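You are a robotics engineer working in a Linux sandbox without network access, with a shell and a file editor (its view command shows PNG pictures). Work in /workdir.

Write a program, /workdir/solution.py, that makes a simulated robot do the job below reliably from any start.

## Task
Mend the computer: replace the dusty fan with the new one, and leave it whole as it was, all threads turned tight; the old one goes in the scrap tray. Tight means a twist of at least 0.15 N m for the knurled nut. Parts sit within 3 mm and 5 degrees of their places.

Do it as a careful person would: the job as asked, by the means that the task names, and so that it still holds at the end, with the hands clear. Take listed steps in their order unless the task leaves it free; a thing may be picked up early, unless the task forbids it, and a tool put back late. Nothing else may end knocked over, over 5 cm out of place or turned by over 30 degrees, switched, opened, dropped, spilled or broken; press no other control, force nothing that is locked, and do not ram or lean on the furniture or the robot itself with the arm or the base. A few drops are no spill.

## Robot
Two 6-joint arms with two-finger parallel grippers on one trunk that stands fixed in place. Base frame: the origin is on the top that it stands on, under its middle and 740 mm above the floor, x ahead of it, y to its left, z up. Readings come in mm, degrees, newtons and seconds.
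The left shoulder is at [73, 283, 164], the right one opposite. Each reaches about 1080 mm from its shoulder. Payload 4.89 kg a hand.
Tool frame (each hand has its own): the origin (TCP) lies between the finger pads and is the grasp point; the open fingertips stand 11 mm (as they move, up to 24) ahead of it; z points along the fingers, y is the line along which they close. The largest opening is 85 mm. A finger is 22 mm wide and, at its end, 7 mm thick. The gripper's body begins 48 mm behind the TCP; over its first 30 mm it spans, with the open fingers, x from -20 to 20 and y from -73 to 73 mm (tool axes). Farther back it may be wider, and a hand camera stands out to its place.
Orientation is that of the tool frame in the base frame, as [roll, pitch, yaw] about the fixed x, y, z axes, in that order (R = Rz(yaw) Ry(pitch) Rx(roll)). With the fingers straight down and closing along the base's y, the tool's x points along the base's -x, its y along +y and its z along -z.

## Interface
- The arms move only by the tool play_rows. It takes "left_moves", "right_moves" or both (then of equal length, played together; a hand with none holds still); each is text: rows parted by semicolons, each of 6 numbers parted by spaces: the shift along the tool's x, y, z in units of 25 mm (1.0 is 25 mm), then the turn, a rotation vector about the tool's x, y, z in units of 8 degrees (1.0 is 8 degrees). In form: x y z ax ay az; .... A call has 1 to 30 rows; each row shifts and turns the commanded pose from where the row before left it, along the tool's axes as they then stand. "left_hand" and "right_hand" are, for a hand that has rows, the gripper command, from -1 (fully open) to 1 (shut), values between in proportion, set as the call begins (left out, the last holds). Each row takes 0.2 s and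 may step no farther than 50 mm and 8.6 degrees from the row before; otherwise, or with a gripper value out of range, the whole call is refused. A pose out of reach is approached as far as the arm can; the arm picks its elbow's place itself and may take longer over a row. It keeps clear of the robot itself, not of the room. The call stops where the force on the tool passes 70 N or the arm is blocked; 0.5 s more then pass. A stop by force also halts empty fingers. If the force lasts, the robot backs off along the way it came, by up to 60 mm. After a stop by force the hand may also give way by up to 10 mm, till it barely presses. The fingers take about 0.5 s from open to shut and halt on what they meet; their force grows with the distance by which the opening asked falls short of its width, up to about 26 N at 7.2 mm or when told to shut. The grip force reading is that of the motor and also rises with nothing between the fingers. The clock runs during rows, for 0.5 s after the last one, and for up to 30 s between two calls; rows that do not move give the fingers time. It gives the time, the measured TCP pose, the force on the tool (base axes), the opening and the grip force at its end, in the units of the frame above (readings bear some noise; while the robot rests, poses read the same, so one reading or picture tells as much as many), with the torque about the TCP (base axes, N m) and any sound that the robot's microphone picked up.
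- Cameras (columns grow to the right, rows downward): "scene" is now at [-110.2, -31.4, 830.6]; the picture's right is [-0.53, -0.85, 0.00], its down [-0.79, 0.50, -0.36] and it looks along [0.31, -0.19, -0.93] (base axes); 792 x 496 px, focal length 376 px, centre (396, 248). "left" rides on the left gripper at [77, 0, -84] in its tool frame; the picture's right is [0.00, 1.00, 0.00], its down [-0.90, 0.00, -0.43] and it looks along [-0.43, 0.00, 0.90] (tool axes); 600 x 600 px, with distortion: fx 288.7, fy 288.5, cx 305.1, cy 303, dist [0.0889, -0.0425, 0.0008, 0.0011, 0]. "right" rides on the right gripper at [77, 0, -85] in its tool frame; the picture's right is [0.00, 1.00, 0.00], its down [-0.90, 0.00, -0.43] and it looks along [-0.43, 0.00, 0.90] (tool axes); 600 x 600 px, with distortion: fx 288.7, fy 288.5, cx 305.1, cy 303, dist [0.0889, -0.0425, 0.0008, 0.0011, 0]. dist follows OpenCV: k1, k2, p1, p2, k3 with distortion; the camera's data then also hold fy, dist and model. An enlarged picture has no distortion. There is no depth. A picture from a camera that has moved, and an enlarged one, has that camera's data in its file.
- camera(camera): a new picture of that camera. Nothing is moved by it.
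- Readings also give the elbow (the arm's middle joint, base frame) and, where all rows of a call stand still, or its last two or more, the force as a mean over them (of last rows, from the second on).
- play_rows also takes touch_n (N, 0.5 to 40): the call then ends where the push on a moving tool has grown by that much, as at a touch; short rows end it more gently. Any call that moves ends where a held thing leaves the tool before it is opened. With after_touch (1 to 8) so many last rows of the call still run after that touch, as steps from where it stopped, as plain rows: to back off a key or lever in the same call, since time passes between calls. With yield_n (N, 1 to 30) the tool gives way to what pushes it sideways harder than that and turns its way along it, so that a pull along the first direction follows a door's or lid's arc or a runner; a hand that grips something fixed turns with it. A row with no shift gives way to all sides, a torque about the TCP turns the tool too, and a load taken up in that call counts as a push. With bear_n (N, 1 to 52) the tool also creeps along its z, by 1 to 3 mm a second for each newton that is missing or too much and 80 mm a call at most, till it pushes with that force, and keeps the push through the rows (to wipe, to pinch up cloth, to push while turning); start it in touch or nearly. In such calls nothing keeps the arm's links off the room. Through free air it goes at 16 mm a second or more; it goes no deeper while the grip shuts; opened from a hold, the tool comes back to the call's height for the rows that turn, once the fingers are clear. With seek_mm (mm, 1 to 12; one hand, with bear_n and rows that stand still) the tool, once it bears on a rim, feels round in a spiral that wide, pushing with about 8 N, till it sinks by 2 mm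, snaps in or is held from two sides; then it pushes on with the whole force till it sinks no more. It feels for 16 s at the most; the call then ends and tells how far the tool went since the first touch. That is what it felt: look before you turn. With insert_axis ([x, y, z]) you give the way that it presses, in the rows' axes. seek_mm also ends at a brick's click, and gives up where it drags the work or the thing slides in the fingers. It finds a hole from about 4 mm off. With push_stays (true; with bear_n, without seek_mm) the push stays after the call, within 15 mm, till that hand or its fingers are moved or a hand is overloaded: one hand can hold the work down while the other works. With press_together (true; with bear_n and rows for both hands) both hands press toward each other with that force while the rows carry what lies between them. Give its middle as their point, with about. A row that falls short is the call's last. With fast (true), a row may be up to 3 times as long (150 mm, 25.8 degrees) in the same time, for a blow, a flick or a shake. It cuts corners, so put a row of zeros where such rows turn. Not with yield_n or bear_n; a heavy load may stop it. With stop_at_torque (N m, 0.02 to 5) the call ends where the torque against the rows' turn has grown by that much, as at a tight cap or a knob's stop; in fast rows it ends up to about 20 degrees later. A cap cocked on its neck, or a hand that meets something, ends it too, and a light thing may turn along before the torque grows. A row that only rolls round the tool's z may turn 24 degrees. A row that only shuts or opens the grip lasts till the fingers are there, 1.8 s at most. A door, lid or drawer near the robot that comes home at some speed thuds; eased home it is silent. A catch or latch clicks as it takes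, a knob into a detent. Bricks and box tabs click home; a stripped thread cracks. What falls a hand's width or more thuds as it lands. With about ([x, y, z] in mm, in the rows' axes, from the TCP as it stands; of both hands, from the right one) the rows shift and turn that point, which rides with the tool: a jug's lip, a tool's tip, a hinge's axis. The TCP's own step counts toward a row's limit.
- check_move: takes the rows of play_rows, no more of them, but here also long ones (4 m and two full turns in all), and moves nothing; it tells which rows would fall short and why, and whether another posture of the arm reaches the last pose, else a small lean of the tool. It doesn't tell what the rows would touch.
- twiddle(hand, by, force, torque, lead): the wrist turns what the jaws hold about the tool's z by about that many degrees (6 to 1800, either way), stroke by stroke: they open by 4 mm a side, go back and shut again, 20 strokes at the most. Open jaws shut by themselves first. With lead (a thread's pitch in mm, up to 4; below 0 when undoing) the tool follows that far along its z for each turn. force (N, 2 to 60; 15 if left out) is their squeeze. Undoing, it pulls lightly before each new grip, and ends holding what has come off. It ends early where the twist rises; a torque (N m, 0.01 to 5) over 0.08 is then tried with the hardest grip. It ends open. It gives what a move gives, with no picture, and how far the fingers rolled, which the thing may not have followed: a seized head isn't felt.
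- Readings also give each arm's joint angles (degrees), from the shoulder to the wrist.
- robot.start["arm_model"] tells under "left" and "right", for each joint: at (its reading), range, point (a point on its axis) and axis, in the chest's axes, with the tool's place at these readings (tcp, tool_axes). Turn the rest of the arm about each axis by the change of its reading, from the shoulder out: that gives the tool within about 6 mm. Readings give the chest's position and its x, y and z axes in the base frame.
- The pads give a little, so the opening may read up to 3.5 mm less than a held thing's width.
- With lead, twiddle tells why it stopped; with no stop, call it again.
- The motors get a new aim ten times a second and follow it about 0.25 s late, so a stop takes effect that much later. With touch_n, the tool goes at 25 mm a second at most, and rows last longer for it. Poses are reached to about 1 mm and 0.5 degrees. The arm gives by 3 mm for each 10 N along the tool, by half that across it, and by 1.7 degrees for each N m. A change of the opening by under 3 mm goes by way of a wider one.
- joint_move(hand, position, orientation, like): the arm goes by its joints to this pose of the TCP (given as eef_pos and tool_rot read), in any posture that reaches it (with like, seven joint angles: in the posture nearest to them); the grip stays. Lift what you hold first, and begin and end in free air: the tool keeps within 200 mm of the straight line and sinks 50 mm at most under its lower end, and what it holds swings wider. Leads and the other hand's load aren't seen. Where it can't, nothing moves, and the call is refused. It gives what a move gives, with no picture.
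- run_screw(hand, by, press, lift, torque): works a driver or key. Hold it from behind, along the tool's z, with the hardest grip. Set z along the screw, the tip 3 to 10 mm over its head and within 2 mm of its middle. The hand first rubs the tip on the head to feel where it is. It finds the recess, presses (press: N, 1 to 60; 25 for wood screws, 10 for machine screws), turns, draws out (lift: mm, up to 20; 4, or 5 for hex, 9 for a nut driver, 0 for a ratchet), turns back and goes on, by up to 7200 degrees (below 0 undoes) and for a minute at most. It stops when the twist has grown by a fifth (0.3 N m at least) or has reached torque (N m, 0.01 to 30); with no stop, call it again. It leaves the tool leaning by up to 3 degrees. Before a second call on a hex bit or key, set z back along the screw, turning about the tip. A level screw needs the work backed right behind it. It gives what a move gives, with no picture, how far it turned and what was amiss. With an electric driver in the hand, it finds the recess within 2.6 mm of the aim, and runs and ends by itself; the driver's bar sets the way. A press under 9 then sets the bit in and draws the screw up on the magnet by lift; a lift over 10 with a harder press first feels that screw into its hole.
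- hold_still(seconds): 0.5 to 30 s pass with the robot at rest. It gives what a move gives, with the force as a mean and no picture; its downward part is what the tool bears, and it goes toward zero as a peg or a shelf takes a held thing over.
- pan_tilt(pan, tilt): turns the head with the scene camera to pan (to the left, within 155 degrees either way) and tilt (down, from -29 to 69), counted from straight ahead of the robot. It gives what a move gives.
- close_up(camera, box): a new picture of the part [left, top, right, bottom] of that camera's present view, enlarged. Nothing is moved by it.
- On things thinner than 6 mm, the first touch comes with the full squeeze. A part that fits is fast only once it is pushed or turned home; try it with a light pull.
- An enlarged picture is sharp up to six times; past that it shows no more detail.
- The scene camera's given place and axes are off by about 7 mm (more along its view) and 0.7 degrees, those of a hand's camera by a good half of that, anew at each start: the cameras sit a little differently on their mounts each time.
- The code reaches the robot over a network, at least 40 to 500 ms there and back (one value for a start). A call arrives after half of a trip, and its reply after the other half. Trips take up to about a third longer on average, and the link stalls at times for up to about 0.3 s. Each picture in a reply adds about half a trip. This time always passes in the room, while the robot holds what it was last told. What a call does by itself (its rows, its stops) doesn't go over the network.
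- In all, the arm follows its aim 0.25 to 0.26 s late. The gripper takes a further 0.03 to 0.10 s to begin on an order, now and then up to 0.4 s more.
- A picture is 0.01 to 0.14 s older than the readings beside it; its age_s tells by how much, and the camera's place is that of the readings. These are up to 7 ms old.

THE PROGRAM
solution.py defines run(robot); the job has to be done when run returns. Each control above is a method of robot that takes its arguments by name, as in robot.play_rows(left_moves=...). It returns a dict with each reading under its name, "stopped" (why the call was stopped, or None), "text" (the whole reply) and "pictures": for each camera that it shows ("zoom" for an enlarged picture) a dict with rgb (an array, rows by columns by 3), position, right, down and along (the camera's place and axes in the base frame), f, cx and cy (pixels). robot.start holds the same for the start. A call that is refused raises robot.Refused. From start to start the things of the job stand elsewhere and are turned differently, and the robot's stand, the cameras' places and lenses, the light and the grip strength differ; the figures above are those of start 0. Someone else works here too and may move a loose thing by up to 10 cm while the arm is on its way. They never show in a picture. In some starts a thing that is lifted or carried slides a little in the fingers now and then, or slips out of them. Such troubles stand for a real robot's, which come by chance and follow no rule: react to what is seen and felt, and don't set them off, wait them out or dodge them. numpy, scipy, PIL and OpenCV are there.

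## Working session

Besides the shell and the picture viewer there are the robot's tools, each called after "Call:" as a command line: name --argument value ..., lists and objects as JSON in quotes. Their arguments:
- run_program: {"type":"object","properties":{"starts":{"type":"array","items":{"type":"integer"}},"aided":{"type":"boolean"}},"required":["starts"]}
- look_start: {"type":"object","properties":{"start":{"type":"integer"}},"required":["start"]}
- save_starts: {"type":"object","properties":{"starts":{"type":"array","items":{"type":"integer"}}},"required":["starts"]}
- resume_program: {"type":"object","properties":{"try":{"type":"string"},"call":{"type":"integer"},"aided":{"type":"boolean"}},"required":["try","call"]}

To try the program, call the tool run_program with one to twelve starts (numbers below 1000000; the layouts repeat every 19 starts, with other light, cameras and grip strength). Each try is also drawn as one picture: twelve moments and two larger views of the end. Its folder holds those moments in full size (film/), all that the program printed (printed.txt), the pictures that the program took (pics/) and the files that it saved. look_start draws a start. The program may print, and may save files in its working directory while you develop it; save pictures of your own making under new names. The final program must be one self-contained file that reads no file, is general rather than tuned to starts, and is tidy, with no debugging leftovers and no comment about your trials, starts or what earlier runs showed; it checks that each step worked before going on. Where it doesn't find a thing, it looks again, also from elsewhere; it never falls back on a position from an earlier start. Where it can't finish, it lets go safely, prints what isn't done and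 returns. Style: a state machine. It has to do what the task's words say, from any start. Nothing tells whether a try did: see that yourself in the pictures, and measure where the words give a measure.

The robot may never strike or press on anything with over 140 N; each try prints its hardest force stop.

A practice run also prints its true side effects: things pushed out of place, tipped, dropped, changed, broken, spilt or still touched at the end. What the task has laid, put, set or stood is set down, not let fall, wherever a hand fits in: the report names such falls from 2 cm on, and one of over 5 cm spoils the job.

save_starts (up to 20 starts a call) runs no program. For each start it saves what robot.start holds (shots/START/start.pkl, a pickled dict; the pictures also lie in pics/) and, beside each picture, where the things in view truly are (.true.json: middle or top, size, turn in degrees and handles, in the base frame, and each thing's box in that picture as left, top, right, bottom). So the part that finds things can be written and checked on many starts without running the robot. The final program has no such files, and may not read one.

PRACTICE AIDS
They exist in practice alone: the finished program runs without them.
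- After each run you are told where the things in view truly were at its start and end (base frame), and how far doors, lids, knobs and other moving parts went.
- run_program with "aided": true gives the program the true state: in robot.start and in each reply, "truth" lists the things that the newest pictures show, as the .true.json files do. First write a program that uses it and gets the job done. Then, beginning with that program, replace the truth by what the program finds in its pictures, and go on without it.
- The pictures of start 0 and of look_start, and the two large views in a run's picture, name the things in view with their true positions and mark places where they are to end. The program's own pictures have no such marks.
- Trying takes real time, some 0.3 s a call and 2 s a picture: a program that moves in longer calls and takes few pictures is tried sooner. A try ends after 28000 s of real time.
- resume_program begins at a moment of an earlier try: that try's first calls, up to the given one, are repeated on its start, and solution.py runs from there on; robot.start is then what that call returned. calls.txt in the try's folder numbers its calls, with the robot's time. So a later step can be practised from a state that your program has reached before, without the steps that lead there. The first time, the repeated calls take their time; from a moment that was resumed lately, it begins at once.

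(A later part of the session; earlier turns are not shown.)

```bash
cd /workdir; sed -n 1,400p dev/p6_job.py
```

```text
# ---------------------------------------------------------------- the job

class State(Enum):
    SURVEY = 'find the computer, the new fan and the tray'
    CALIBRATE = 'measure the computer and the hand camera'
    UNSCREW = 'unscrew the nut'
    STOW_NUT = 'put the nut aside'
    STOW_DUCT = 'put the duct aside'
    SCRAP_FAN = 'put the dusty fan in the scrap tray'
    FIT_FAN = 'fit the new fan'
    FIT_DUCT = 'fit the duct'
    FIT_NUT = 'set the nut on its stud'
    RUN_NUT = 'run the nut down'
    TIGHTEN = 'tighten the nut'
    INSPECT = 'look the work over'
    DONE = 'done'


TRIES = 10                  # of one state
THREAD = 5.0                # the length over which the nut is threaded
STROKE = 300.0              # degrees of the last joint in one turn of the hand
LOOSE_HEIGHT = 33.0         # over the table, at which a load clears whatever may lie loose on it
FALL_REACH = 90.0           # how far from where it slipped a part is first looked for
OVERTURNED = 40.0           # degrees of lean past which one picture no longer places a part well
TIPPING = 30.0              # degrees by which the hand may pitch as it sets a part down
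PARKED = -165.0             # the heading of the spare arm
TIGHT = 0.25                # N m at which tightening ends
LOOKOUT = hand_at(400, 420, 400, 180)
WORK_AREA = (280, -20)      # the middle of the part of the table that is searched
WORK_ZONE = (150, 0, 330)   # the circle, in the computer's frame, in which the hand works
STRAY = 90.0                # how far beyond that circle a thing is still fetched from
LEAFLET_CORNER = (263, 173)     # how far ahead and to the left of the computer the standing leaflet begins
HEAD_AIMS = ((-10, 69), (-45, 66), (25, 66))
# Where the hand stands to measure the computer: x, y, z and yaw in its frame, and the hand's pitch.
MEASURING_POSES = ((0, 30, 175, 270, 0), (-30, 18, 105, 0, 15), (0, 18, 78, 270, -15),
                   (25, 30, 80, 180, 0), (-10, 0, 80, 115, 0))


class Job:
    def __init__(self, robot):
        self.robot = robot
        self.arm, self.spare = Arm(robot, 'left'), Arm(robot, 'right')
        self.lens = View(robot.start['pictures']['left'])
        self.mount = self.nominal_mount = np.linalg.inv(self.arm.pose) @ self.lens.camera
        self.table, self.bare = 0.0, None
        self.barred = []        # poses of the hand at which the fingers have failed to get hold of a part

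        fan = dict(size=(50, 50, 15), period=90, grip_height=9, open_gap=66, seat=pose((FAN_X, 0, -3)), entry=10)
        self.computer = Thing('computer', computer_outline(), looks_like_computer, (180, 150, 23), 360,
                              middle=(2.4, 17.9, -19.6), stands=53, blocks=COMPUTER_BLOCKS)
        self.tray = Thing('scrap tray', tray_outline(), looks_like_tray, (120, 100, 26), 180, stands=26,
                          blocks=walls(0, 0, 119, 99, 0), least_share=0.52)
        self.nut = Thing('nut', nut_outline(), looks_like_nut, (25, 25, 14), 0, grip_height=14, open_gap=42,
                         seat=pose((STUD_X, 0, 14)), entry=11, least_share=0.7, seated=True)
        self.duct = Thing('duct', duct_outline(), looks_like_duct, (113, 57, 14), 360, grip_height=8.5,
                          open_gap=72, seat=pose(), entry=14, rolls=72, seated=True)
        self.old_fan = Thing('dusty fan', fan_outline(0), looks_like_dusty_fan, seated=True, **fan)
        self.new_fan = Thing('new fan', fan_outline(-1), looks_like_new_fan, **fan)
        self.things = (self.computer, self.tray, self.nut, self.duct, self.old_fan, self.new_fan)

    # ------------------------------------------------------------ seeing

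    def look(self, points=None):
        """A picture from the hand: enlarged round these points, else whole; the fingers left out."""
        if points is None:
            picture = self.robot.camera(camera='left')['pictures']['left']
        else:
            at = np.clip(self.lens.project(points, self.arm.pose @ self.mount), 0, 600)
            half = float(np.clip(np.ptp(at, axis=0).max() / 2 + 8, 60, 230))
            middle = np.clip((at.min(0) + at.max(0)) / 2, half, 600 - half)
            box = np.r_[middle - half, middle + half].round().astype(int).tolist()
            picture = self.robot.close_up(camera='left', box=box)['pictures']['zoom']
        view = View(picture, self.arm.pose, self.mount)
        inner, tip = self.arm.gap / 2, fingertips(self.arm.gap)
        for side in (-1, 1):
            root = corners((-12, 12), (side * inner, side * (inner + 20)), (tip - 38,))
            finger = corners((-11.5, 11.5), (side * (inner - 0.5), side * (inner + 9)), (tip + 0.5,))
            knuckle = corners((-20, 20), (side * 5, side * 75), (-50,))
            view.hide(place(view.tool, np.r_[root, finger]))
            view.hide(place(view.tool, np.r_[root, knuckle]))
        view.hide(place(view.tool, corners((-22, 22), (-60, 60), (-48, -70))))
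        return view

    def overview(self, pan, tilt):
        self.robot.pan_tilt(pan=pan, tilt=tilt)
        return View(self.robot.camera(camera='scene')['pictures']['scene'])

    def sight(self, view, thing, around, half):
        """Notes where the thing is if the picture shows it within half (mm) of a pose."""
        spread = STANDING if thing.stands else LYING
        if thing.stands:
            around = raised(around, self.table + thing.stands - around[2, 3])
        if not thing.fallen:
            around = levelled(around)
        where = track(view, thing, around, spread) if half < 50 else None
        if where is None:
            where = detect(view, thing, around, half, spread)
        if where is None or not self.may_fetch(where):
            return False
        thing.where = where
        return True

    def beyond_zone(self, points):
        """The level distance of points from the work zone; below 0 inside."""
        local = place(np.linalg.inv(self.computer.where), points)
        return np.linalg.norm(local[..., :2] - WORK_ZONE[:2], axis=-1) - WORK_ZONE[2]

    def by_leaflet(self, where, margin):
        return np.all(where[:2, 3] - self.computer.where[:2, 3] + margin > LEAFLET_CORNER)

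    def may_fetch(self, where):
        return self.beyond_zone(where[:3, 3]) < STRAY and not self.by_leaflet(where, 45)

    def on_table(self, thing, x, y):
        """The pose of a thing that stands there, taking it to be half way between table and board."""
        return level(x, y, self.table + (thing.stands or thing.size[2] + 5))

    def hover(self, where, height, yaw=None, back=0):
        """Takes the hand to a place from which its camera sees that pose, as near to that yaw as it can."""
        x, y, z = where[:3, 3]
        yaw = yaw_of(self.arm.aim) if yaw is None else yaw
        for more in (0, 30):
            for turn in sorted(range(-150, 181, 30), key=abs):
                goal = hand_at(x, y, z + height + more, yaw + turn) @ pose((back + more, 0, 0))
                if self.arm.reaches(*self.way(goal, pace=150)):
                    return self.travel(goal)
        raise Setback('no place to look from is in reach')

    def seen_close(self, thing):
        self.hover(thing.where, 50 + thing.size[0] / 4)
        view = self.look(thing.box(thing.where, 35))
        for part in self.things:
            if part.fallen and thing.stands:
                view.hide(part.box(part.where, 2))
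        if not self.sight(view, thing, thing.where, 35):
            return False
        if thing is self.new_fan:
            thing.where = read_label(view, thing.where)
        return True

    def seen_fallen(self, part, near):
        """Looks from four sides for a part that has come to lie anyhow near a pose."""
        around, views = level(*near[:2, 3], self.table + 35), []
        reach = FALL_REACH + part.size[0] / 2
        for yaw in yaw_of(self.arm.aim) + np.arange(0, 360, 90):
            self.hover(around, 190, yaw, back=45)
            views.append(self.look(place(around, ring(reach))))

        def has_room(where):
            over_duct = self.duct.clearance(self.computer.where, part.box(where).mean(0, keepdims=True), 0, 10)
            return self.may_fetch(where) and not (part is self.nut and self.duct.seated and over_duct < 2.5)

        where = detect_fallen(views, part, around, FALL_REACH, has_room)
        if where is None:
            return False
        part.where, part.fallen = where, True
        self.find(self.computer)
        return part is self.nut or tilt_of(where) > OVERTURNED or self.seen_close(part)

    def find(self, thing):
        """Measures a thing from close by, looking wider and from elsewhere if it isn't where it was."""
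        if thing.seated:
            self.find(self.computer)
            thing.where = self.computer.where @ thing.seat
            return
        last, fallen = thing.where, thing.fallen
        if last is not None:
            if self.seen_fallen(thing, last) if fallen else self.seen_close(thing):
                return
            self.hover(last, 150)
            around = self.on_table(thing, *last[:2, 3])
            if self.sight(self.look(), thing, around, 140) and self.seen_close(thing):
                return
            if not fallen and not thing.stands and self.seen_fallen(thing, last):
                return
        for aim in HEAD_AIMS:
            self.withdraw()
            if self.sight(self.overview(*aim), thing, self.on_table(thing, *WORK_AREA), 360) \
                    and self.seen_close(thing):
                return
        for x, y in ((220, 130), (220, -80), (230, -270), (420, -220), (420, 0)):
            around = self.on_table(thing, x, y)
            self.hover(around, 220)
            if self.sight(self.look(), thing, around, 170) and self.seen_close(thing):
                return
        if fallen:
            for x, y in corners((-70, 70), (-70, 70), (0,))[:, :2]:
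                if self.seen_fallen(thing, level(x, y, 0) @ last):
                    return
        thing.where = last
        raise Setback(f'the {thing.name} is nowhere to be seen')

    def see_with_load(self, target):
        """Measures, in one picture, how the load sits in the fingers and where its target stands."""
        arm, part = self.arm, self.arm.load
        view = self.look(np.r_[target.box(target.where), part.box(arm.pose @ arm.held, 8)])
        where = track(view, part, view.tool @ arm.held, HELD, (5.0, 3.0, 1.5, 0.8))
        if where is None:
            raise Setback(f'the {part.name} sits askew in the fingers')
        arm.held = np.linalg.inv(view.tool) @ where
        view.hide(part.box(where, 1))
        if not self.sight(view, target, target.where, 35):
            view = self.look()
            view.hide(part.box(where, 1))
            if not self.sight(view, target, target.where, 130):
                raise Setback(f'the {target.name} is not where it was')

    def map_table(self, view):
        """Notes, for places on the table, how far it is from there to anything else."""
        step, half = 4, (300, 440)
        rgb, clear = view.plan(level(*WORK_AREA, 0), half, step)
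        light = rgb.mean(2) + 1
        tint = rgb / light[..., None]
        grey = clear & (np.ptp(tint, axis=2) < 0.3) & (light > 0.5 * np.percentile(light[clear], 90))
        bare = grey & (np.abs(tint - np.median(tint[grey], axis=0)).max(2) < 0.08)
        room = cv2.distanceTransform(np.pad(bare, 1).astype(np.uint8), cv2.DIST_L2, 5)[1:-1, 1:-1] * step
        y, x = np.indices(room.shape) * step
        self.bare = np.c_[(x - half[0] + WORK_AREA[0]).ravel(), (y - half[1] + WORK_AREA[1]).ravel(),
                          np.zeros(room.size), room.ravel()]

    # ------------------------------------------------------------ moving about

    def clearance(self, points, margin, slope, part=None):
        """How far points stay from the things other than this part."""
        return min(thing.clearance(self.computer.where @ thing.seat if thing.seated else thing.where,
                                   points, margin, slope)
                   for thing in self.things if thing is not part and (thing.seated or thing.where is not None))

    def lifted(self, tool, exactly=False):
        """A pose of the hand, raised if need be to the lowest height at which it and its load may pass there."""
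        arm = self.arm
        if arm.load:
            length, width, height = arm.load.size
            under = corners(np.linspace(-length, length, 10) / 2, np.linspace(-width, width, 5) / 2, (0, -height))
            lows = np.r_[place(arm.held, under), finger_ends(arm.gap)]
        else:
            lows = corners((-22, 0, 22), np.linspace(-54, 54, 7), (fingertips(0) + 12,))
        lows = place(tool, np.r_[lows, HAND])
        by = max(self.table + LOOSE_HEIGHT - lows[:, 2].min(), 8 - self.clearance(lows, 12, 1, arm.load))
        return raised(tool, by if exactly or by > 0 else 0)

    def way(self, goal, pace):
        """Poses to the goal, or to the lowest safe place over it. A load is kept as low as is safe;
        an empty hand that comes from high up stays there till it is over the goal."""
        arm, loaded = self.arm, self.arm.load is not None
        start, end = self.lifted(arm.aim), self.lifted(goal)
        over = end if loaded or start[2, 3] < 250 else raised(end, max(0, start[2, 3] - end[2, 3]))
        across = arm.between(start, over, pace, 8 if pace < 50 else 45) + [end] * (over is not end)
        poses = [arm.aim]
        for tool in [self.lifted(tool, loaded) for tool in [arm.aim] + across]:
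            poses += arm.between(poses[-1], tool, 1.5 * pace if len(poses) > 1 else pace / 2, 8.2 if pace < 50 else 46)
        return poses[1:]

    def can_work_at(self, tool):
        """Whether the hand reaches that pose and, if it leans, keeps the arm off the table and the room."""
        wrist, forearm = self.arm.links(tool)
        clear = self.beyond_zone(wrist[:3, 3]) < 0 and forearm[2, 3] > self.table + 140 \
            and not self.by_leaflet(forearm, (63, 113))
        return (clear or tilt_of(tool @ DOWNWARD) < 10) and self.arm.reaches(*self.way(tool, pace=150), tool)

    def travel(self, goal, gap=None):
        poses = self.way(goal, 15 if self.arm.load else 30)
        self.arm.follow(poses + poses[-1:], gap)

    def withdraw(self):
        """Takes the hand straight up and out of the scene camera's way."""
        if apart(self.arm.aim, LOOKOUT) > 5:
            self.arm.move(raised(self.arm.aim, max(0, LOOKOUT[2, 3] - self.arm.aim[2, 3])), 45)
            self.arm.move(LOOKOUT, 45, gap=85)

    def come_over(self, where):
        """Brings the hand, at its present height, over a pose."""
        self.arm.move(hand_at(*where[:2, 3], self.arm.aim[2, 3], 180), 45)

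    def park_spare_arm(self):
        """Draws the right arm in and swings it round behind its base."""
        arm = self.spare
        heading = arm.heading(arm.pose)
        if abs(heading - PARKED) > 5:
            pivot = level(*arm.base, 0, heading)
            arm.move(pose(place(pivot, (380, WRIST_OFFSET, 600)), arm.aim[:3, :3]), 45)
            tucked = np.linalg.inv(pivot) @ arm.aim
            angles = np.linspace(heading, PARKED, int(abs(heading - PARKED) / 6.5) + 2)[1:]
            arm.follow([level(*arm.base, 0, angle) @ tucked for angle in angles])

    # ------------------------------------------------------------ picking up and setting down

    def hand_room(self, part, tool, gap):
        """How far the hand stays from the table and the other things as it closes on a part at that pose."""
        tip = fingertips(gap)
        side = np.r_[np.linspace((part.size[1] / 2 + 1, tip), (gap / 2 + 9, tip), 5),
                     np.linspace((gap / 2 + 9, tip), (gap / 2 + 20, tip - 38), 9), [(60, -35)]]
        fingers = place(tool, [(x, sign * y, z) for x in np.linspace(-11, 11, 6) for sign in (-1, 1) for y, z in side])
        body = place(tool, HAND)
        return min(self.clearance(fingers, 1, 10, part), fingers[:, 2].min() - self.table + 1,
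                   self.clearance(body, 12, 2, part) - 3, body[:, 2].min() - self.table - 12)

    def closing_lines(self, part):
        """Lines along which the fingers may close on a part, as its turn, their yaw and roll, and how odd that
        is: across the part, or rolled less than it, or for the nut also along the computer's walls."""
        up = part.where[2, :3]
        first, step = (0, min(part.period, 180)) if part.period else (np.degrees(np.arctan2(up[1], up[0])), 30)
        for turn in first + np.arange(0, 360, step):
            x, y, z = (part.where @ level(0, 0, 0, turn))[:3, 1]
            yaw, roll = np.degrees(np.arctan2(-x, y)), np.degrees(np.arctan2(z, np.hypot(x, y)))
            slack = np.clip(roll, -450 / part.size[1], 450 / part.size[1])     # till one pad sits 8 mm over the other
            for less in (0, slack) if abs(roll) > 4 else (0,):
                if abs(roll - less) < 45:
                    yield turn, yaw, roll - less, bool(less) + abs(roll) / 20
        if part is self.nut:
            for yaw in yaw_of(self.computer.where) + np.arange(0, 360, 90):
                yield 0, yaw, 0, 1 + 5 * abs(level(0, 0, 0, yaw)[:3, 1] @ part.where[:3, 2])

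    def stances(self, part):
        """Turns of the hand on a part, each with the hand's orientation, square to the part or pitched,
        and how odd that is."""
        for turn, yaw, roll, odd in self.closing_lines(part):
            rolled = level(0, 0, 0, yaw) @ nudge((0, 0, 0, roll, 0, 0)) @ DOWNWARD
            square = pitch_in(rolled, part.where)
            for pitch in (square, *range(-30, 61, 15)):
                askew = abs(wrap(square - pitch))
                if -31 < pitch < 61 and part.size[0] * np.sin(np.radians(askew)) < 70:
                    yield turn, rolled @ nudge((0, 0, 0, 0, pitch, 0)), odd + (askew > 0) + askew / 35 + abs(pitch) / 40

    def grasps(self, part):
        """Turns and poses of the hand on a part, each with how odd it is: the plain one, deep and in the
        middle, and for a loose part others that are off the middle, shallow or askew."""
        if part.seated:
            for turn in (0, 180):
                yield turn, part.where @ level(0, 0, part.grip_height, turn) @ DOWNWARD, 0
            return
        tip, floor = fingertips(part.size[1]), part.box(part.where)[:, 2].min()
        middle, shifts = place(part.where, (0, 0, part.grip_height - tip + 6)), max(1, part.size[0] // 36)
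        for turn, stance, odd in self.stances(part):
            bite = 6 + 2.5 * abs(np.sin(np.radians(pitch_in(stance, part.where))))
            along = 14 * (part.where @ level(0, 0, 0, turn))[:3, 0] if part.period else 6 * stance[:3, 0]
            for shift in range(-shifts, shifts + 1):
                tool = pose(middle + shift * along) @ stance @ pose((0, 0, bite - tip))
                tool = raised(tool, max(0, floor + 2 - place(tool, finger_ends(part.size[1]))[:, 2].min()))
                for lift in (0, 4):
                    yield turn, raised(tool, lift), odd + bool(shift) + abs(shift) / 5 + bool(lift)

    def choose_grasp(self, part):
        """The turn and pose of the hand in the part's frame, and its opening, that suit best: with room
        for the hand, not tried in vain, and such that the part can be set down upright."""
        arm, options = self.arm, []
        for turn, tool, odd in self.grasps(part):
            swing = abs(arm.wrist(tool) - arm.wrist(arm.aim))
            tried = sum(apart(tool, other) < 8 and abs(tool[:3, 1] @ other[:3, 1]) > 0.9 for other in self.barred)
            overturned = max(0, abs(pitch_in(tool, part.where)) - TIPPING - 60) // 8
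            for gap in (part.open_gap, part.size[1] + 7):
                room = 2 if part.seated else min(self.hand_room(part, tool, gap), 2)
                demerit = (2 * tried - room // 2, overturned, round(odd), part is self.new_fan and turn % 180 > 0,
                           round(odd, 1), -gap, swing)
                options.append((demerit, turn, tool, gap))
        beyond = []
        for _, turn, tool, gap in sorted(options, key=lambda option: option[0]):
            if not any(np.allclose(tool[:3, :3], other[:3, :3]) for other in beyond):
                if self.can_work_at(tool):
                    return turn, np.linalg.inv(part.where) @ tool, gap
                beyond.append(tool)
        raise Setback(f'the {part.name} is out of reach')

    def pick(self, part):
        arm = self.arm
        turn, grasp, gap = self.choose_grasp(part)

        def tool_at(back):
            return part.where @ grasp @ pose((0, 0, -back))

        def give_up(why):
            self.barred.append(tool_at(0))
            raise Setback(why)

        def look_again():
            expected = part.where
            seen = tilt_of(expected) < OVERTURNED and self.sight(self.look(part.box(expected, 20)), part, expected, 20)
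            if not seen or np.any(np.abs(difference(expected, part.where)) > (6, 6, 6, 10, 10, 10)):
                part.where = expected
                if not part.fallen:     # a fallen part may lie half hidden, and is felt for
                    give_up(f'the {part.name} has moved')

        depth, touch = 5 + fingertips(gap) - part.box(np.linalg.inv(grasp))[:, 2].min(), 3 if part.fallen else 6
        self.travel(tool_at(depth), gap)
        if arm.feel(tool_at(depth)[2, 3] - arm.pose[2, 3], touch, 5) > 3:
            give_up(f'something is in the way over the {part.name}')
        look_again()
        arm.settle(tool_at(depth))
        short = arm.feel(tool_at(0)[:3, 3] - tool_at(depth)[:3, 3], touch)
        look_again()
        if short > (6 if self.barred else 2.5):
            give_up(f'the fingers find no room beside the {part.name}')
        arm.settle(tool_at(short + 1 if short > 2.5 else 0))
        arm.grip(0)
        least = 6 if part is self.nut and tilt_of(part.where) > OVERTURNED else part.size[1] - 3.5
        if not least < arm.gap < part.size[1] + 3.5:
            give_up(f'the fingers have missed the {part.name}')
        guarded = part.seated or part.fallen
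```

```bash
cd /workdir; sed -n 401,800p dev/p6_job.py
```

```text
        self.note_held(part, turn)
        if guarded and arm.feel(part.entry + 3, 12, 3) > 4:
            arm.release(part.open_gap)
            part.fallen = True
            give_up(f'the {part.name} sticks')
        self.barred = []

    def note_held(self, part, turn):
        """Notes the part as held, squared up by the fingers."""
        arm = self.arm
        x, _, z = place(np.linalg.inv(arm.pose), part.where[:3, 3])
        arm.load, arm.width, part.seated = part, arm.gap, False
        arm.held = nudge((x, 0, z, 0, pitch_in(arm.pose, part.where), 0)) @ DOWNWARD \
            @ level(0, 0, 0, -turn if part.period else 0)

    def take(self, part, is_home):
        """Takes a part by a plain hold, or gives False if it lies where it belongs already. A part that
        gives no such hold where it lies is first moved to a free place, and turned upright on the way."""
        arm = self.arm
        for _ in range(6):
            self.find(part)
            if is_home():
                return False
            self.pick(part)
            x, _, z = arm.held[:3, 3]
            square = tilt_of(DOWNWARD @ arm.held) < 4 and (part is self.old_fan or abs(arm.held[1, 1]) > 0.9)
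            if square and abs(x) < 4 and z < part.grip_height + 2.5 and tilt_of(part.where) < OVERTURNED:
                return True
            self.put_aside()
        raise Setback(f'the {part.name} gives no good hold')

    def set_down(self, goal, gap):
        """Lowers the load till it stands at about that pose, and opens the fingers to that gap."""
        arm, part = self.arm, self.arm.load
        to_go = goal[2, 3] - (arm.pose @ arm.held)[2, 3]
        if arm.feel(to_go + 13, 6, 4) > 3 or not 1 < arm.feel(-26, 4) < 25:
            raise Setback(f'the {part.name} meets no support where it should')
        arm.release(gap)

    def free_spot(self, part):
        """A place on the bare table near the computer, on the side away from the working arm."""
        spots, room = self.bare[:, :3], self.bare[:, 3]
        for thing in self.things:
            if thing is not part and thing.where is not None and not thing.seated:
                room = np.minimum(room, thing.distance(spots) - 25)
        offset = spots[:, :2] - self.computer.where[:2, 3]
        lacking = np.maximum(0, 50 + part.size[0] / 4 - room) + np.maximum(0, self.beyond_zone(spots) + 20)
        cost = np.hypot(*offset.T) + 20 * lacking + 5 * np.maximum(0, offset[:, 1]) + 5 * np.maximum(0, -offset[:, 0])
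        return spots[cost.argmin(), :2]

    def put_aside(self):
        """Sets the load down on a free place, as nearly upright as the hand can bring it."""
        arm, part = self.arm, self.arm.load
        spot = self.free_spot(part)
        pitch = np.clip(-pitch_in(np.eye(4), arm.held), -TIPPING, TIPPING)
        lows = np.r_[part.box(arm.held), finger_ends(arm.gap)]
        for turn in sorted(range(-135, 181, 45), key=abs):
            turned = hand_at(0, 0, 0, yaw_of(arm.aim) + turn, pitch)
            middle = part.box(turned @ arm.held).mean(0)
            tool = pose((*(spot - middle[:2]), self.table - place(turned, lows)[:, 2].min())) @ turned
            if self.hand_room(part, tool, part.open_gap) > 0 and self.can_work_at(tool):
                self.travel(tool)
                self.set_down(tool @ arm.held, part.open_gap)
                self.travel(arm.aim)
                if not part.fallen and not self.sight(self.look(part.box(part.where, 20)), part, part.where, 20):
                    raise Setback(f'the {part.name} is not where it was put')
                return
        raise Setback(f'no free place for the {part.name} is in reach')

    def fit_part(self, part, rest=0.0):
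        """Brings a part to rest at that height over its seat."""
        if not part.fallen:
            self.find(self.computer)
        if self.take(part, lambda: self.in_seat(part, rest)):
            self.insert(part, rest)

    def insert(self, part, rest):
        """Takes the load to its seat and lowers it till it rests at that height over the seat."""
        arm = self.arm
        spin = 0 if part.period else yaw_of(arm.aim @ arm.held) - yaw_of(self.computer.where)

        def tool_at(height):
            return raised(self.computer.where @ part.seat @ level(0, 0, 0, spin), height) @ np.linalg.inv(arm.held)

        def over_seat():
            return (arm.pose @ arm.held)[2, 3] - (self.computer.where @ part.seat)[2, 3]

        for _ in range(4):
            self.travel(tool_at(0))
            self.see_with_load(self.computer)
            if apart(arm.pose, tool_at(0)) > 4:
                continue
            arm.settle(tool_at(over_seat()))
            if arm.feel(part.entry + 4 - over_seat(), 6, 4) > 3:
                continue
            self.see_with_load(self.computer)
            if apart(arm.pose, tool_at(0)) > 4:
                continue
            arm.settle(tool_at(part.entry + 3))
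            arm.feel(rest - 2.5 - over_seat(), 6)
            if over_seat() > rest + 2:
                arm.seek()
            if over_seat() < rest + 2:
                return arm.release(part.open_gap)
            arm.feel(part.entry + 4 - over_seat(), 12, 3)
        raise Setback(f"the {part.name} won't go into its seat")

    def in_seat(self, part, rest=0.0):
        seat = self.computer.where @ part.seat
        x, y, z, *turn = difference(seat, part.where)
        if not part.period:
            return np.hypot(x, y) < 2 and z < rest + 2 and tilt_of(part.where) < 6
        return np.linalg.norm((x, y, z)) < 2.3 and np.linalg.norm(turn) < 3.5

    def check_seated(self, part):
        """Looks whether a part sits in its seat."""
        part.seated = False
        self.find(self.computer)
        seat = self.computer.where @ part.seat
        where = track(self.look(part.box(seat, 20)), part, seat, FREE if part.period else LYING, (5.0, 3.0, 1.5, 0.8))
        part.where = seat if where is None else where
        part.seated = where is not None and self.in_seat(part)
        part.fallen = not part.seated
        if not part.seated:
            raise Setback(f'the {part.name} is not in its seat')

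    def place_in_tray(self):
        """The fan's pose in the tray that leaves most room round it and the fingers, and is in reach."""
        arm, tray = self.arm, self.tray
        reach = 31 + 13
        outer = np.r_[self.old_fan.box(arm.held), corners((-11, 11), (-reach, reach), (0,))]
        options = []
        for x, y in corners((0, -9, 9, -18, 18), (0, -7, 7, -14, 14), (0,))[:, :2]:
            for turn in range(0, 360, 15):
                goal = tray.where @ level(x, y, 4 + 15 - tray.size[2], turn)
                tool = goal @ np.linalg.inv(arm.held)
                room = -tray.distance(place(tool, outer)).max() - 4
                swing = abs(arm.wrist(tool) - arm.wrist(arm.aim))
                if room > 2:
                    options.append((0.02 * swing + 0.1 * np.hypot(x, y) - min(room, 12), goal, tool))
        for _, goal, tool in sorted(options, key=lambda option: option[0]):
            if self.can_work_at(tool):
                return goal
        raise Setback('the tray is out of reach')

    def is_scrapped(self):
        box = self.old_fan.box(self.old_fan.where)
        return self.tray.distance(box).max() < 0 and box[:, 2].mean() < self.tray.where[2, 3] - 5

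    def check_scrapped(self):
        self.find(self.tray)
        self.find(self.old_fan)
        if not self.is_scrapped():
            raise Setback('the dusty fan is not in the tray', State.SCRAP_FAN)

    # ------------------------------------------------------------ the nut

    def nut_rise(self):
        """How far the nut stands over its seat."""
        view = self.look(self.computer.box(self.computer.where))
        if not self.sight(view, self.computer, self.computer.where, 35):
            raise Setback('the computer is not where it was')
        seat = self.computer.where @ self.nut.seat
        where = track(view, self.nut, raised(seat, 2.5), (0.05, 0.05, 4, 0.03, 0.03, 0.03))
        if where is None:
            self.nut.where, self.nut.seated, self.nut.fallen = seat, False, True
            return None
        self.nut.where, self.nut.fallen = where, False
        return where[2, 3] - seat[2, 3]

    def straddle_nut(self, wrist):
        """Brings the open fingers round the nut on its stud, with the last joint at that angle.
        Gives the nut's height over its seat, or None if it isn't on the stud."""
        arm, nut = self.arm, self.nut

        def tool_at(rise):
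            top = raised(self.computer.where @ nut.seat, rise)
            return hand_at(*top[:2, 3], top[2, 3] + nut.grip_height, arm.yaw_for(top, wrist))

        if apart(arm.pose, tool_at(0)) < 5 and arm.pose[2, 3] < tool_at(10)[2, 3]:
            arm.grip(nut.open_gap)
            arm.roll(arm.wrist(arm.aim) - wrist)
        else:
            self.find(self.computer)
            self.travel(tool_at(0), gap=nut.open_gap)
        for _ in range(3):
            rise = self.nut_rise()
            if rise is None:
                return None
            height = arm.pose[2, 3] - tool_at(rise)[2, 3]
            if apart(arm.pose, tool_at(0)) > 5:
                break
            arm.settle(tool_at(rise + (height if height > 3 else 0)))
            if height <= 3:
                return rise
            arm.feel(-height, 6, 3)
        raise Setback("the fingers don't get round the nut")

    def grip_nut(self, gap=0):
        self.arm.grip(gap)
        if abs(self.arm.gap - self.nut.size[1]) > 3.5:
            raise Setback('the fingers have missed the nut')

    # ------------------------------------------------------------ states: each gives the next one

    def survey(self):
        self.park_spare_arm()
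        self.withdraw()
        whole = Thing('computer', np.vstack([self.computer.outline, self.duct.outline]), looks_like_computer,
                      self.computer.size, 360)
        for aim in HEAD_AIMS:
            view = self.overview(*aim)
            self.computer.where = detect(view, whole, self.on_table(self.computer, *WORK_AREA), 360, STANDING)
            if self.computer.where is not None:
                self.map_table(view)
                for thing in (self.new_fan, self.tray):
                    self.sight(view, thing, self.on_table(thing, *WORK_AREA), 360)
                return State.CALIBRATE
        raise Setback('the computer is nowhere to be seen')

    def calibrate(self):
        outline = np.vstack([self.computer.outline, self.duct.outline,
                             shifted(self.nut.outline, self.nut.seat[:3, 3])])
        whole = Thing('computer', outline, looks_like_computer, self.computer.size, 360, self.computer.middle)
        where, sightings = self.computer.where, []
        self.withdraw()
        self.come_over(where)
        for stand in MEASURING_POSES:
            goal = where @ hand_at(*stand)
            if not self.arm.reaches(goal):
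                continue
            self.arm.move(goal)
            self.arm.grip(85)
            view = self.look(whole.box(where, 20))
            own = detect(view, whole, level(*where[:3, 3], yaw_of(where)), 25 if sightings else 50, FREE, 10)
            if own is not None:
                sightings.append(Matches(view, outline, own, 0.8))
                self.mount, where = solve_mount(sightings, self.nominal_mount, where)
        worst = max((np.median(np.abs(m.misses(where, m.view.tool @ self.mount))) for m in sightings),
                    default=np.inf)
        if len(sightings) < 4 or worst > 0.3:
            self.mount = self.nominal_mount
            raise Setback("the pictures of the computer don't agree", State.SURVEY)
        self.computer.where = level(*where[:3, 3], yaw_of(where))
        self.table = where[2, 3] - self.computer.stands
        return State.UNSCREW

    def unscrew(self):
        arm, nut = self.arm, self.nut
        last = -1 if nut.seated else THREAD
        for _ in range(12):
            turn_in = 120 if last > THREAD - 0.5 else 0     # frees a nut that has caught at the end of its thread
            rise = self.straddle_nut(turn_in - STROKE / 2)
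            if rise is None:
                raise Setback('the nut is not on its stud', State.STOW_NUT)
            self.grip_nut()
            if turn_in:
                arm.roll(turn_in, stop_at_torque=0.08)
            arm.roll(arm.wrist(arm.aim) - STROKE / 2)
            if rise > THREAD - 1.1 or rise - last < 0.3:
                start = arm.aim
                if arm.feel(6, 4, 1) < 2.5:
                    nut.where = arm.pose @ DOWNWARD @ pose((0, 0, -nut.grip_height))
                    self.note_held(nut, 0)
                    return State.STOW_NUT
                arm.move(start)
            last = rise
        raise Setback("the nut doesn't come off")

    def stow_nut(self):
        if not self.arm.load:
            self.find(self.nut)
            if self.in_seat(self.nut, THREAD):
                return State.UNSCREW
            self.pick(self.nut)
        self.put_aside()
        return State.STOW_DUCT

    def stow_duct(self):
        self.find(self.duct)
        self.pick(self.duct)
        self.put_aside()
        return State.SCRAP_FAN

    def scrap_fan(self):
        arm, fan, tray = self.arm, self.old_fan, self.tray
        self.find(tray)
        if self.take(fan, self.is_scrapped):
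            for _ in range(4):
                goal, expected = self.place_in_tray(), tray.where
                self.travel(goal @ np.linalg.inv(arm.held))
                self.see_with_load(tray)
                if apart(expected, tray.where) < 3 and apart(arm.pose @ arm.held, goal) < 4:
                    break
            else:
                raise Setback("the tray doesn't stay put")
            self.set_down(goal, 62)
            self.check_scrapped()
        return State.INSPECT if self.new_fan.seated else State.FIT_FAN

    def fit_fan(self):
        self.fit_part(self.new_fan)
        self.check_seated(self.new_fan)
        return State.FIT_DUCT

    def fit_duct(self):
        self.fit_part(self.duct)
        self.check_seated(self.duct)
        return State.FIT_NUT

    def fit_nut(self):
        self.fit_part(self.nut, rest=THREAD)
        return State.RUN_NUT

    def run_nut(self):
        for _ in range(12):
            rise = self.straddle_nut(STROKE / 2)
            if rise is None:
                raise Setback('the nut is not on its stud', State.FIT_NUT)
            if rise < 0.5:
                return State.TIGHTEN
            self.grip_nut(21.5)
            self.arm.roll(STROKE, bear_n=4, stop_at_torque=0.08)
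        raise Setback("the nut doesn't run down")

    def tighten(self):
        stops = 0
        for _ in range(6):
            rise = self.straddle_nut(60)
            if rise is None or rise > 0.9:
                raise Setback('the nut is not down on the duct', State.RUN_NUT)
            if stops == 2:
                self.nut.seated = True
                return State.INSPECT
            self.grip_nut()
            before = self.arm.wrist(self.arm.pose)
            stopped = not self.arm.roll(120, 4, stop_at_torque=TIGHT if stops == 0 else 0.2)
            turned = before - self.arm.wrist(self.arm.pose)
            stops = stops + 1 if stopped and (stops == 0 or turned < 25) else 0
        raise Setback("the nut doesn't get tight")

    def inspect(self):
        self.check_scrapped()
        self.check_seated(self.duct)
        self.check_seated(self.nut)
        self.withdraw()
        return State.DONE

    # ------------------------------------------------------------ the machine

    def let_go(self):
        """Leaves the hand empty and clear: a load goes to a free place."""
        for _ in range(3):
            try:
                if self.arm.load:
                    self.put_aside()
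                else:
                    self.arm.grip(min(85, self.arm.gap + 12))
                    if self.computer.where is not None:
                        self.travel(self.arm.aim)
                    self.arm.grip(85)
                return
            except (Setback, self.robot.Refused) as trouble:
                print(f'While letting go: {trouble.args[0]}.')

    def work(self):
        state, failures = State.SURVEY, dict.fromkeys(State, 0)
        while state is not State.DONE and failures[state] < TRIES:
            try:
                state = getattr(self, state.name.lower())()
            except (Setback, self.robot.Refused) as trouble:
                print(f'Trying to {state.value}: {trouble.args[0]}.')
                failures[state] += 1
                self.let_go()
                if isinstance(trouble, Setback) and len(trouble.args) > 1:
                    state = trouble.args[1]
        if state is State.DONE:
            print('The fan is replaced, the computer is whole and the nut is tight.')
            return
        states = list(State)
        print('Not done: ' + '; '.join(left.value for left in states[states.index(state):-1]) + '.')
        try:
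            self.withdraw()
        except (Setback, self.robot.Refused) as trouble:
            print(f'While drawing back: {trouble.args[0]}.')


def run(robot):
    Job(robot).work()
```

```bash
cd /workdir; cat dev/hook.py; cat dev/t34.py; cat dev/t35.py; cat dev/sum.sh
```

```text
# ================= development hook =================
import pickle, time, traceback
np.set_printoptions(suppress=True, precision=1, linewidth=200)
def _desc(T): return 'None' if T is None else '%s yaw %.1f tilt %.1f' % (T[:3, 3].round(1), yaw_of(T), tilt_of(T))
class _Spy:
    def __init__(s, robot):
        s._r = robot; s.start = robot.start; s.Refused = robot.Refused; s.n = 0; s.truth = {}; s.clock = 0
    def __getattr__(s, name):
        f = getattr(s._r, name)
        def call(**kw):
            rep = f(**kw)
            if name != 'check_move': s.n += 1
            s.clock = rep.get('clock', s.clock)
            for t in rep.get('truth') or []:
                if 'centre' in t:
                    o = s.truth.get(t['name'])
                    if o and t['name'] not in _NAMES.values() and np.abs(np.subtract(o['centre'], t['centre'])).max() > 1.5 and 'plug' not in t['name']: print('MOVED', t['name'], o['centre'], t['centre'])
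                    s.truth[t['name']] = t
            if name == 'play_rows' and 'left_moves' in kw:
                o = {k: v for k, v in kw.items() if k not in ('left_moves', 'insert_axis')}
                extra = [l[:110] for l in rep['text'].split('\n') if not l.startswith(('clock', 'left_', 'right_', 'chest', 'head', 'left joints', 'right joints'))]
                print('      #%d t=%.0f rows%d %s -> %s %s F%s Tz%.2f gap %.1f j6 %.0f %s' % (s.n, s.clock, kw['left_moves'].count(';') + 1, o or '', rep['left_eef_pos'], rep['left_tool_rot'], rep['left_ft_force'], rep['left_ft_torque'][2], rep['left_finger_gap'], rep['left_joint angles'][6], extra or ''))
            elif name == 'check_move':
                if 'fall short' in rep['text']: print('      check:', rep['text'][:110])
            else: print('      #%d %s %s' % (s.n, name, kw if name != 'play_rows' else ''))
            return rep
        return call
_NAMES = {'nut': 'knurled nut', 'duct': 'air duct', 'dusty fan': 'dusty fan', 'new fan': 'fan', 'scrap tray': 'scrap tray', 'computer': 'class computer'}
def run(robot):
    global track, fit, tint, detect_fallen
    tint0 = tint
    def tint(*a):
        last['t'] = tint0(*a); return last['t']
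    spy = _Spy(robot)
    fit0, track0, last = fit, track, {}
    def fit(*a, **k):
        r = fit0(*a, **k)
        if last.get('r') is None or r[1] > last['r'][1]: last['r'] = r
        return r
    def track(view, thing, guess, spread, *a, **k):
        last['t'] = None; last['r'] = None
        w = track0(view, thing, guess, spread, *a, **k); r = last['r']; t = spy.truth.get(_NAMES.get(thing.name))
        if (w is None and r[1] > 0.5) or SAVE_ALL:
            pickle.dump(dict(picture=view.picture, tool=view.tool, camera=view.camera, clear=view.clear, where=r[0], truth=spy.truth, guess=guess), open('view_%03d_%s.pkl' % (spy.n, thing.name.replace(' ', '_')), 'wb'))
        if last['t'] is not None and TINT: print('     tint', thing.name, '%.3f %.3f %.3f' % tuple(last['t']), 'share %.2f' % r[1])
        print('    see %s %s: %s share %.2f n %d%s%s' % (thing.name, 'ok' if w is not None else 'NO', _desc(r[0]), r[1], r[2],
              ' held %s' % difference(DOWNWARD, np.linalg.inv(view.tool) @ r[0]) if spread is HELD else '', ' | true %s %s tilt %s' % (t['centre'], t['yaw'], t['tilt']) if t else ''))
        return w
    if RESUME:
        job = pickle.loads(open(RESUME, 'rb').read()) if False else None
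    job = Job(spy)
    for st in State:
        if st is State.DONE: continue
        def wrap_state(f, st=st):
            def g():
                print('== %s after call %d t=%.0f' % (st.name, spy.n, spy.clock)); return f()
            return g
        setattr(job, st.name.lower(), wrap_state(getattr(job, st.name.lower())))
    cg0 = job.choose_grasp
    def cg(part):
        t0 = time.process_time(); turn, grasp, gap = cg0(part); tool = part.where @ grasp
        if not part.seated: print('GRASP' if part.fallen else 'grasp', part.name, 'tilt %.0f turn %.0f gap %.0f held pitch %.0f hand tilt %.0f at' % (tilt_of(part.where), turn, gap, pitch_in(tool, part.where), tilt_of(tool @ DOWNWARD)), grasp[:3, 3], 'room %.1f' % job.hand_room(part, tool, gap), '%.0fs' % (time.process_time() - t0))
        return turn, grasp, gap
    job.choose_grasp = cg
    follow1, since = job.arm.follow, [0]
    def follow_logged(poses, gap=None, **o):
        part = job.arm.load
        if not part: since[0] = spy.clock
        try:
            return follow1(poses, gap, **o)
        except Setback as e:
            if 'slipped' in e.args[0]:
                print('SLIP', part.name, 'top at', place(np.linalg.inv(job.computer.where), part.where[:3, 3]), 'held %.1f s' % (spy.clock - since[0]), o)
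            raise
    job.arm.follow = follow_logged
    if DROPS:
        rng = np.random.default_rng(int(abs(robot.start['pictures']['scene']['position'][0]) * 1000) + SEED)
        arm, follow0, left = job.arm, job.arm.follow, dict(DROPS)
        def follow(poses, gap=None, **o):
            if arm.load and left.get(arm.load.name) and gap is None and 'bear_n' not in o:
                for k, p in enumerate(poses):
                    near = job.computer.distance(p[:3, 3]) < 15
                    moving = np.linalg.norm(p[:3, 3] - ([arm.aim] + poses)[k][:3, 3]) > 4.5
                    if rng.random() < (HAZ[0] if near and moving else HAZ[1]):
                        if k and not follow0(poses[:k], gap, **o): return False
                        left[arm.load.name] -= 1
                        print('DROP', arm.load.name, 'at', place(np.linalg.inv(job.computer.where), (arm.pose @ arm.held)[:3, 3]))
                        follow0((poses[k:k + 2] if not o else [arm.aim] * 2), arm.gap + 10)
                        follow0([arm.aim] * 3, 0)
                        return follow0(poses[k + 2:] or [arm.aim], gap, **o)
            return follow0(poses, gap, **o)
        arm.follow = follow
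    def flip(part, rounds):
        for _ in range(rounds):
            print('FLIPPING', part.name)
            job.find(part)
            c = 4 if part is job.nut else 7.5
            part.where = part.where @ pose((0, 0, -c)) @ DOWNWARD @ pose((0, 0, c)); part.fallen = True
            sight0, job.sight = job.sight, lambda *a: True
            try:
                job.pick(part); job.put_aside()
            finally:
                job.sight = sight0; part.fallen = True
    if FLIP:
        sd0, todo = job.stow_duct, dict(FLIP)
        def stow_duct():
            for part in job.things:
                if part.name in todo: flip(part, todo.pop(part.name))
            return sd0()
        job.stow_duct = stow_duct
    if JUGGLE:
        global TRIES
        TRIES = 1000
        jr = np.random.default_rng(int(abs(robot.start['pictures']['scene']['position'][0]) * 1000) + SEED)
        def juggled(name, part, st):
            f0, c = getattr(job, name), dict(left=JUGGLE.get(part.name, 0), fails=0)
            def g():
                try:
                    nxt = f0()
                except Setback:
                    c['fails'] += 1
                    if c['fails'] > 10: print('JUGGLE FAILED', part.name); return State.DONE
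                    raise
                if nxt is State.UNSCREW: return nxt
                print('JUGGLE ok', part.name, 'after', c['fails'] - 1); c['fails'] = 0
                if not c['left']:
                    return State.DONE if part.name == list(JUGGLE)[-1] else nxt
                c['left'] -= 1
                job.take(part, lambda: False)
                x, y = jr.uniform(*JUGGLE_AREA)
                at = job.computer.where @ level(x, y, 0)
                job.travel(hand_at(*at[:2, 3], 0, yaw_of(job.arm.aim)) if part is job.nut else hand_at(*at[:2, 3], 0, job.arm.yaw_for(at, jr.uniform(-100, 100))))
                print('DROP', part.name, 'at', place(np.linalg.inv(job.computer.where), (job.arm.pose @ job.arm.held)[:3, 3]))
                job.arm.follow([job.arm.aim] * 3, job.arm.gap + 10)
                c['fails'] = 1
                job.arm.follow([job.arm.aim] * 3, 0)
            setattr(job, name, g)
        juggled('stow_nut', job.nut, State.STOW_NUT); juggled('stow_duct', job.duct, State.STOW_DUCT); juggled('scrap_fan', job.old_fan, State.SCRAP_FAN)
    df0 = detect_fallen
    def detect_fallen(views, thing, around, half, has_room):
        t0 = time.process_time()
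        for k, view in enumerate(views): pickle.dump(dict(picture=view.picture, tool=view.tool, camera=view.camera, clear=view.clear, where=around, truth=spy.truth), open('fallen_%03d%d_%s.pkl' % (spy.n, k, thing.name.replace(' ', '_')), 'wb'))
        w = df0(views, thing, around, half, has_room); share = w is not None and fit0(views, thing.outline, w, FALLEN, (1.5,))[1]; t = spy.truth.get(_NAMES.get(thing.name))
        print('FALLEN', thing.name, _desc(w), '%.2f' % share, '| true', t and (t['centre'], t['yaw'], t['tilt']), t and place(np.linalg.inv(job.computer.where), t['centre']), '%.0fs' % (time.process_time() - t0))
        return w
    try:
        job.work()
    except Exception:
        raise
    print('mount', difference(job.nominal_mount, job.mount), 'calls', spy.n, 't', spy.clock); print(' ' * 3200, end='')
RESUME = None
JUGGLE = {'nut': 8}; JUGGLE_AREA = ((-20, -20), (105, 105))
DROPS = None and {'nut': 2, 'duct': 2, 'dusty fan': 1, 'new fan': 1}; HAZ = (0.12, 0.015); SEED = 0
FLIP = None and {'nut': 2, 'new fan': 2}
SAVE_ALL = False; TINT = False
import os, sys; sys.path.insert(0,'/workdir/dev')
from t23 import *
def truepose(vs,th,t):
    best=[]
    for az in range(0,360,15):
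        R=Rotation.from_rotvec(t['tilt']*np.array([np.cos(np.radians(az)),np.sin(np.radians(az)),0]),degrees=True).as_matrix()
        g=pose(t['centre'],R)@level(0,0,th.size[2]/2)
        w,sh,n=fit(vs,th.outline,g,(1,1,1,2,2,2),(2,1.5))
        best.append((w,sh,n))
        if t['tilt']<2 or t['tilt']>178: break
    return max(best,key=lambda r:r[1])
def allcases(sel,every=False):
    g=collections.OrderedDict()
    for f in sorted(glob.glob('runs/*/fallen_*nut.pkl')):
        m=re.match(r'runs/(.*)/fallen_(\d{3,4})(\d)_(.*).pkl',f)
        if m: g.setdefault((m[1],m[2],m[4]),[]).append(f)
    seen=collections.Counter()
    for k,fs in g.items():
        if len(fs)<4 or not re.search(sel,' '.join(k)): continue
        d=pickle.load(open(fs[0],'rb')); t=d['truth'].get(N[k[2]])
        if np.abs(d['where'][:2,3]-t['centre'][:2]).max()>80: continue
        key=(k[0],*(round(x/10) for x in t['centre']),round(t['tilt']/10))
        seen[key]+=1
        if seen[key]<=(3 if every else 1): yield k,fs,t
if __name__=='__main__':
    th=T['nut']
    for k,fs,t in allcases(sys.argv[1],True):
        if not 45<t['tilt']<170: continue
        L=[loadview(f) for f in fs]; vs=[v for v,_ in L]
        w,sh,n=truepose(vs,th,t)
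        out=[]
        for v in vs[:2]:
            gs=guesses_anyhow(v,th,L[0][1]['where'],90); c=v.project(np.array(t['centre'],float))
            near=[(i,round(np.degrees(np.arccos(min(1,g[:3,2]@w[:3,2]))))) for i,g in enumerate(gs) if np.linalg.norm(v.project(place(g,(0,0,-7)))-c)*v.pixel_mm(w[:3,3])<5]
            out.append(near[:4])
        print(*k[:2],t['tilt'],'share %.2f n %d'%(sh,n),'off %.1f'%np.linalg.norm(place(w,(0,0,-7))-t['centre']),[int(th.looks_right(v,w)) for v in vs],['%.2f'%fit([v],th.outline,w,FALLEN,(2,.8))[1] for v in vs],out,flush=True)
import os, sys; sys.path.insert(0,'/workdir/dev')
from t34 import *
th=T['nut']
for k,fs,t in [c for c in allcases(sys.argv[3],True) if 30<c[2]['tilt']<170][int(sys.argv[1])::int(sys.argv[2])]:
    L=[loadview(f) for f in fs]; vs=[v for v,_ in L]; du=L[0][1]['truth']['air duct']; t0=time.time()
    comp=level(*du['centre'][:2],53,du['yaw'])
    room=lambda w: du['centre'][2]<44 or T['duct'].clearance(comp,th.box(w).mean(0,keepdims=True),0,10)>2.5
    w=detect_fallen(vs,th,L[0][1]['where'],90,room)
    if w is None: print(*k[:2],'NONE',t['centre'],t['tilt'],'%.0fs'%(time.time()-t0),flush=True); continue
    c=place(w,(0,0,-7)); sh=fit(vs,th.outline,w,FALLEN,(1.5,))[1]
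    ok=np.linalg.norm(c-t['centre'])<3 and abs(tilt_of(w)-t['tilt'])<8
    print(*k[:2],'ok ' if ok else 'BAD',c-t['centre'],'tilt %.0f/%d share %.2f'%(tilt_of(w),t['tilt'],sh),'%.0fs'%(time.time()-t0),flush=True)
#!/bin/sh
# states only where something happened
for r in "$@"; do echo "#### $r"; grep -E "^==|^Trying|^While|^Not done|seek_mm|left the tool|sound|heard|Error|^MOVED|^SLIP|^DROP|^FALLEN|leant|^FLIP|^JUGGLE|^GRASP${X:+|$X}" $r/printed.txt | sed "s/{'camera': 'left', 'box'://; s/stopped in row/STOP/; s/^ *//" | cut -c1-${W:-130} | awk '/^==/{st=$2; next}{print st": " $0}' | grep -v "slipped\|SLIP" | uniq | head -${N:-40}; done
```

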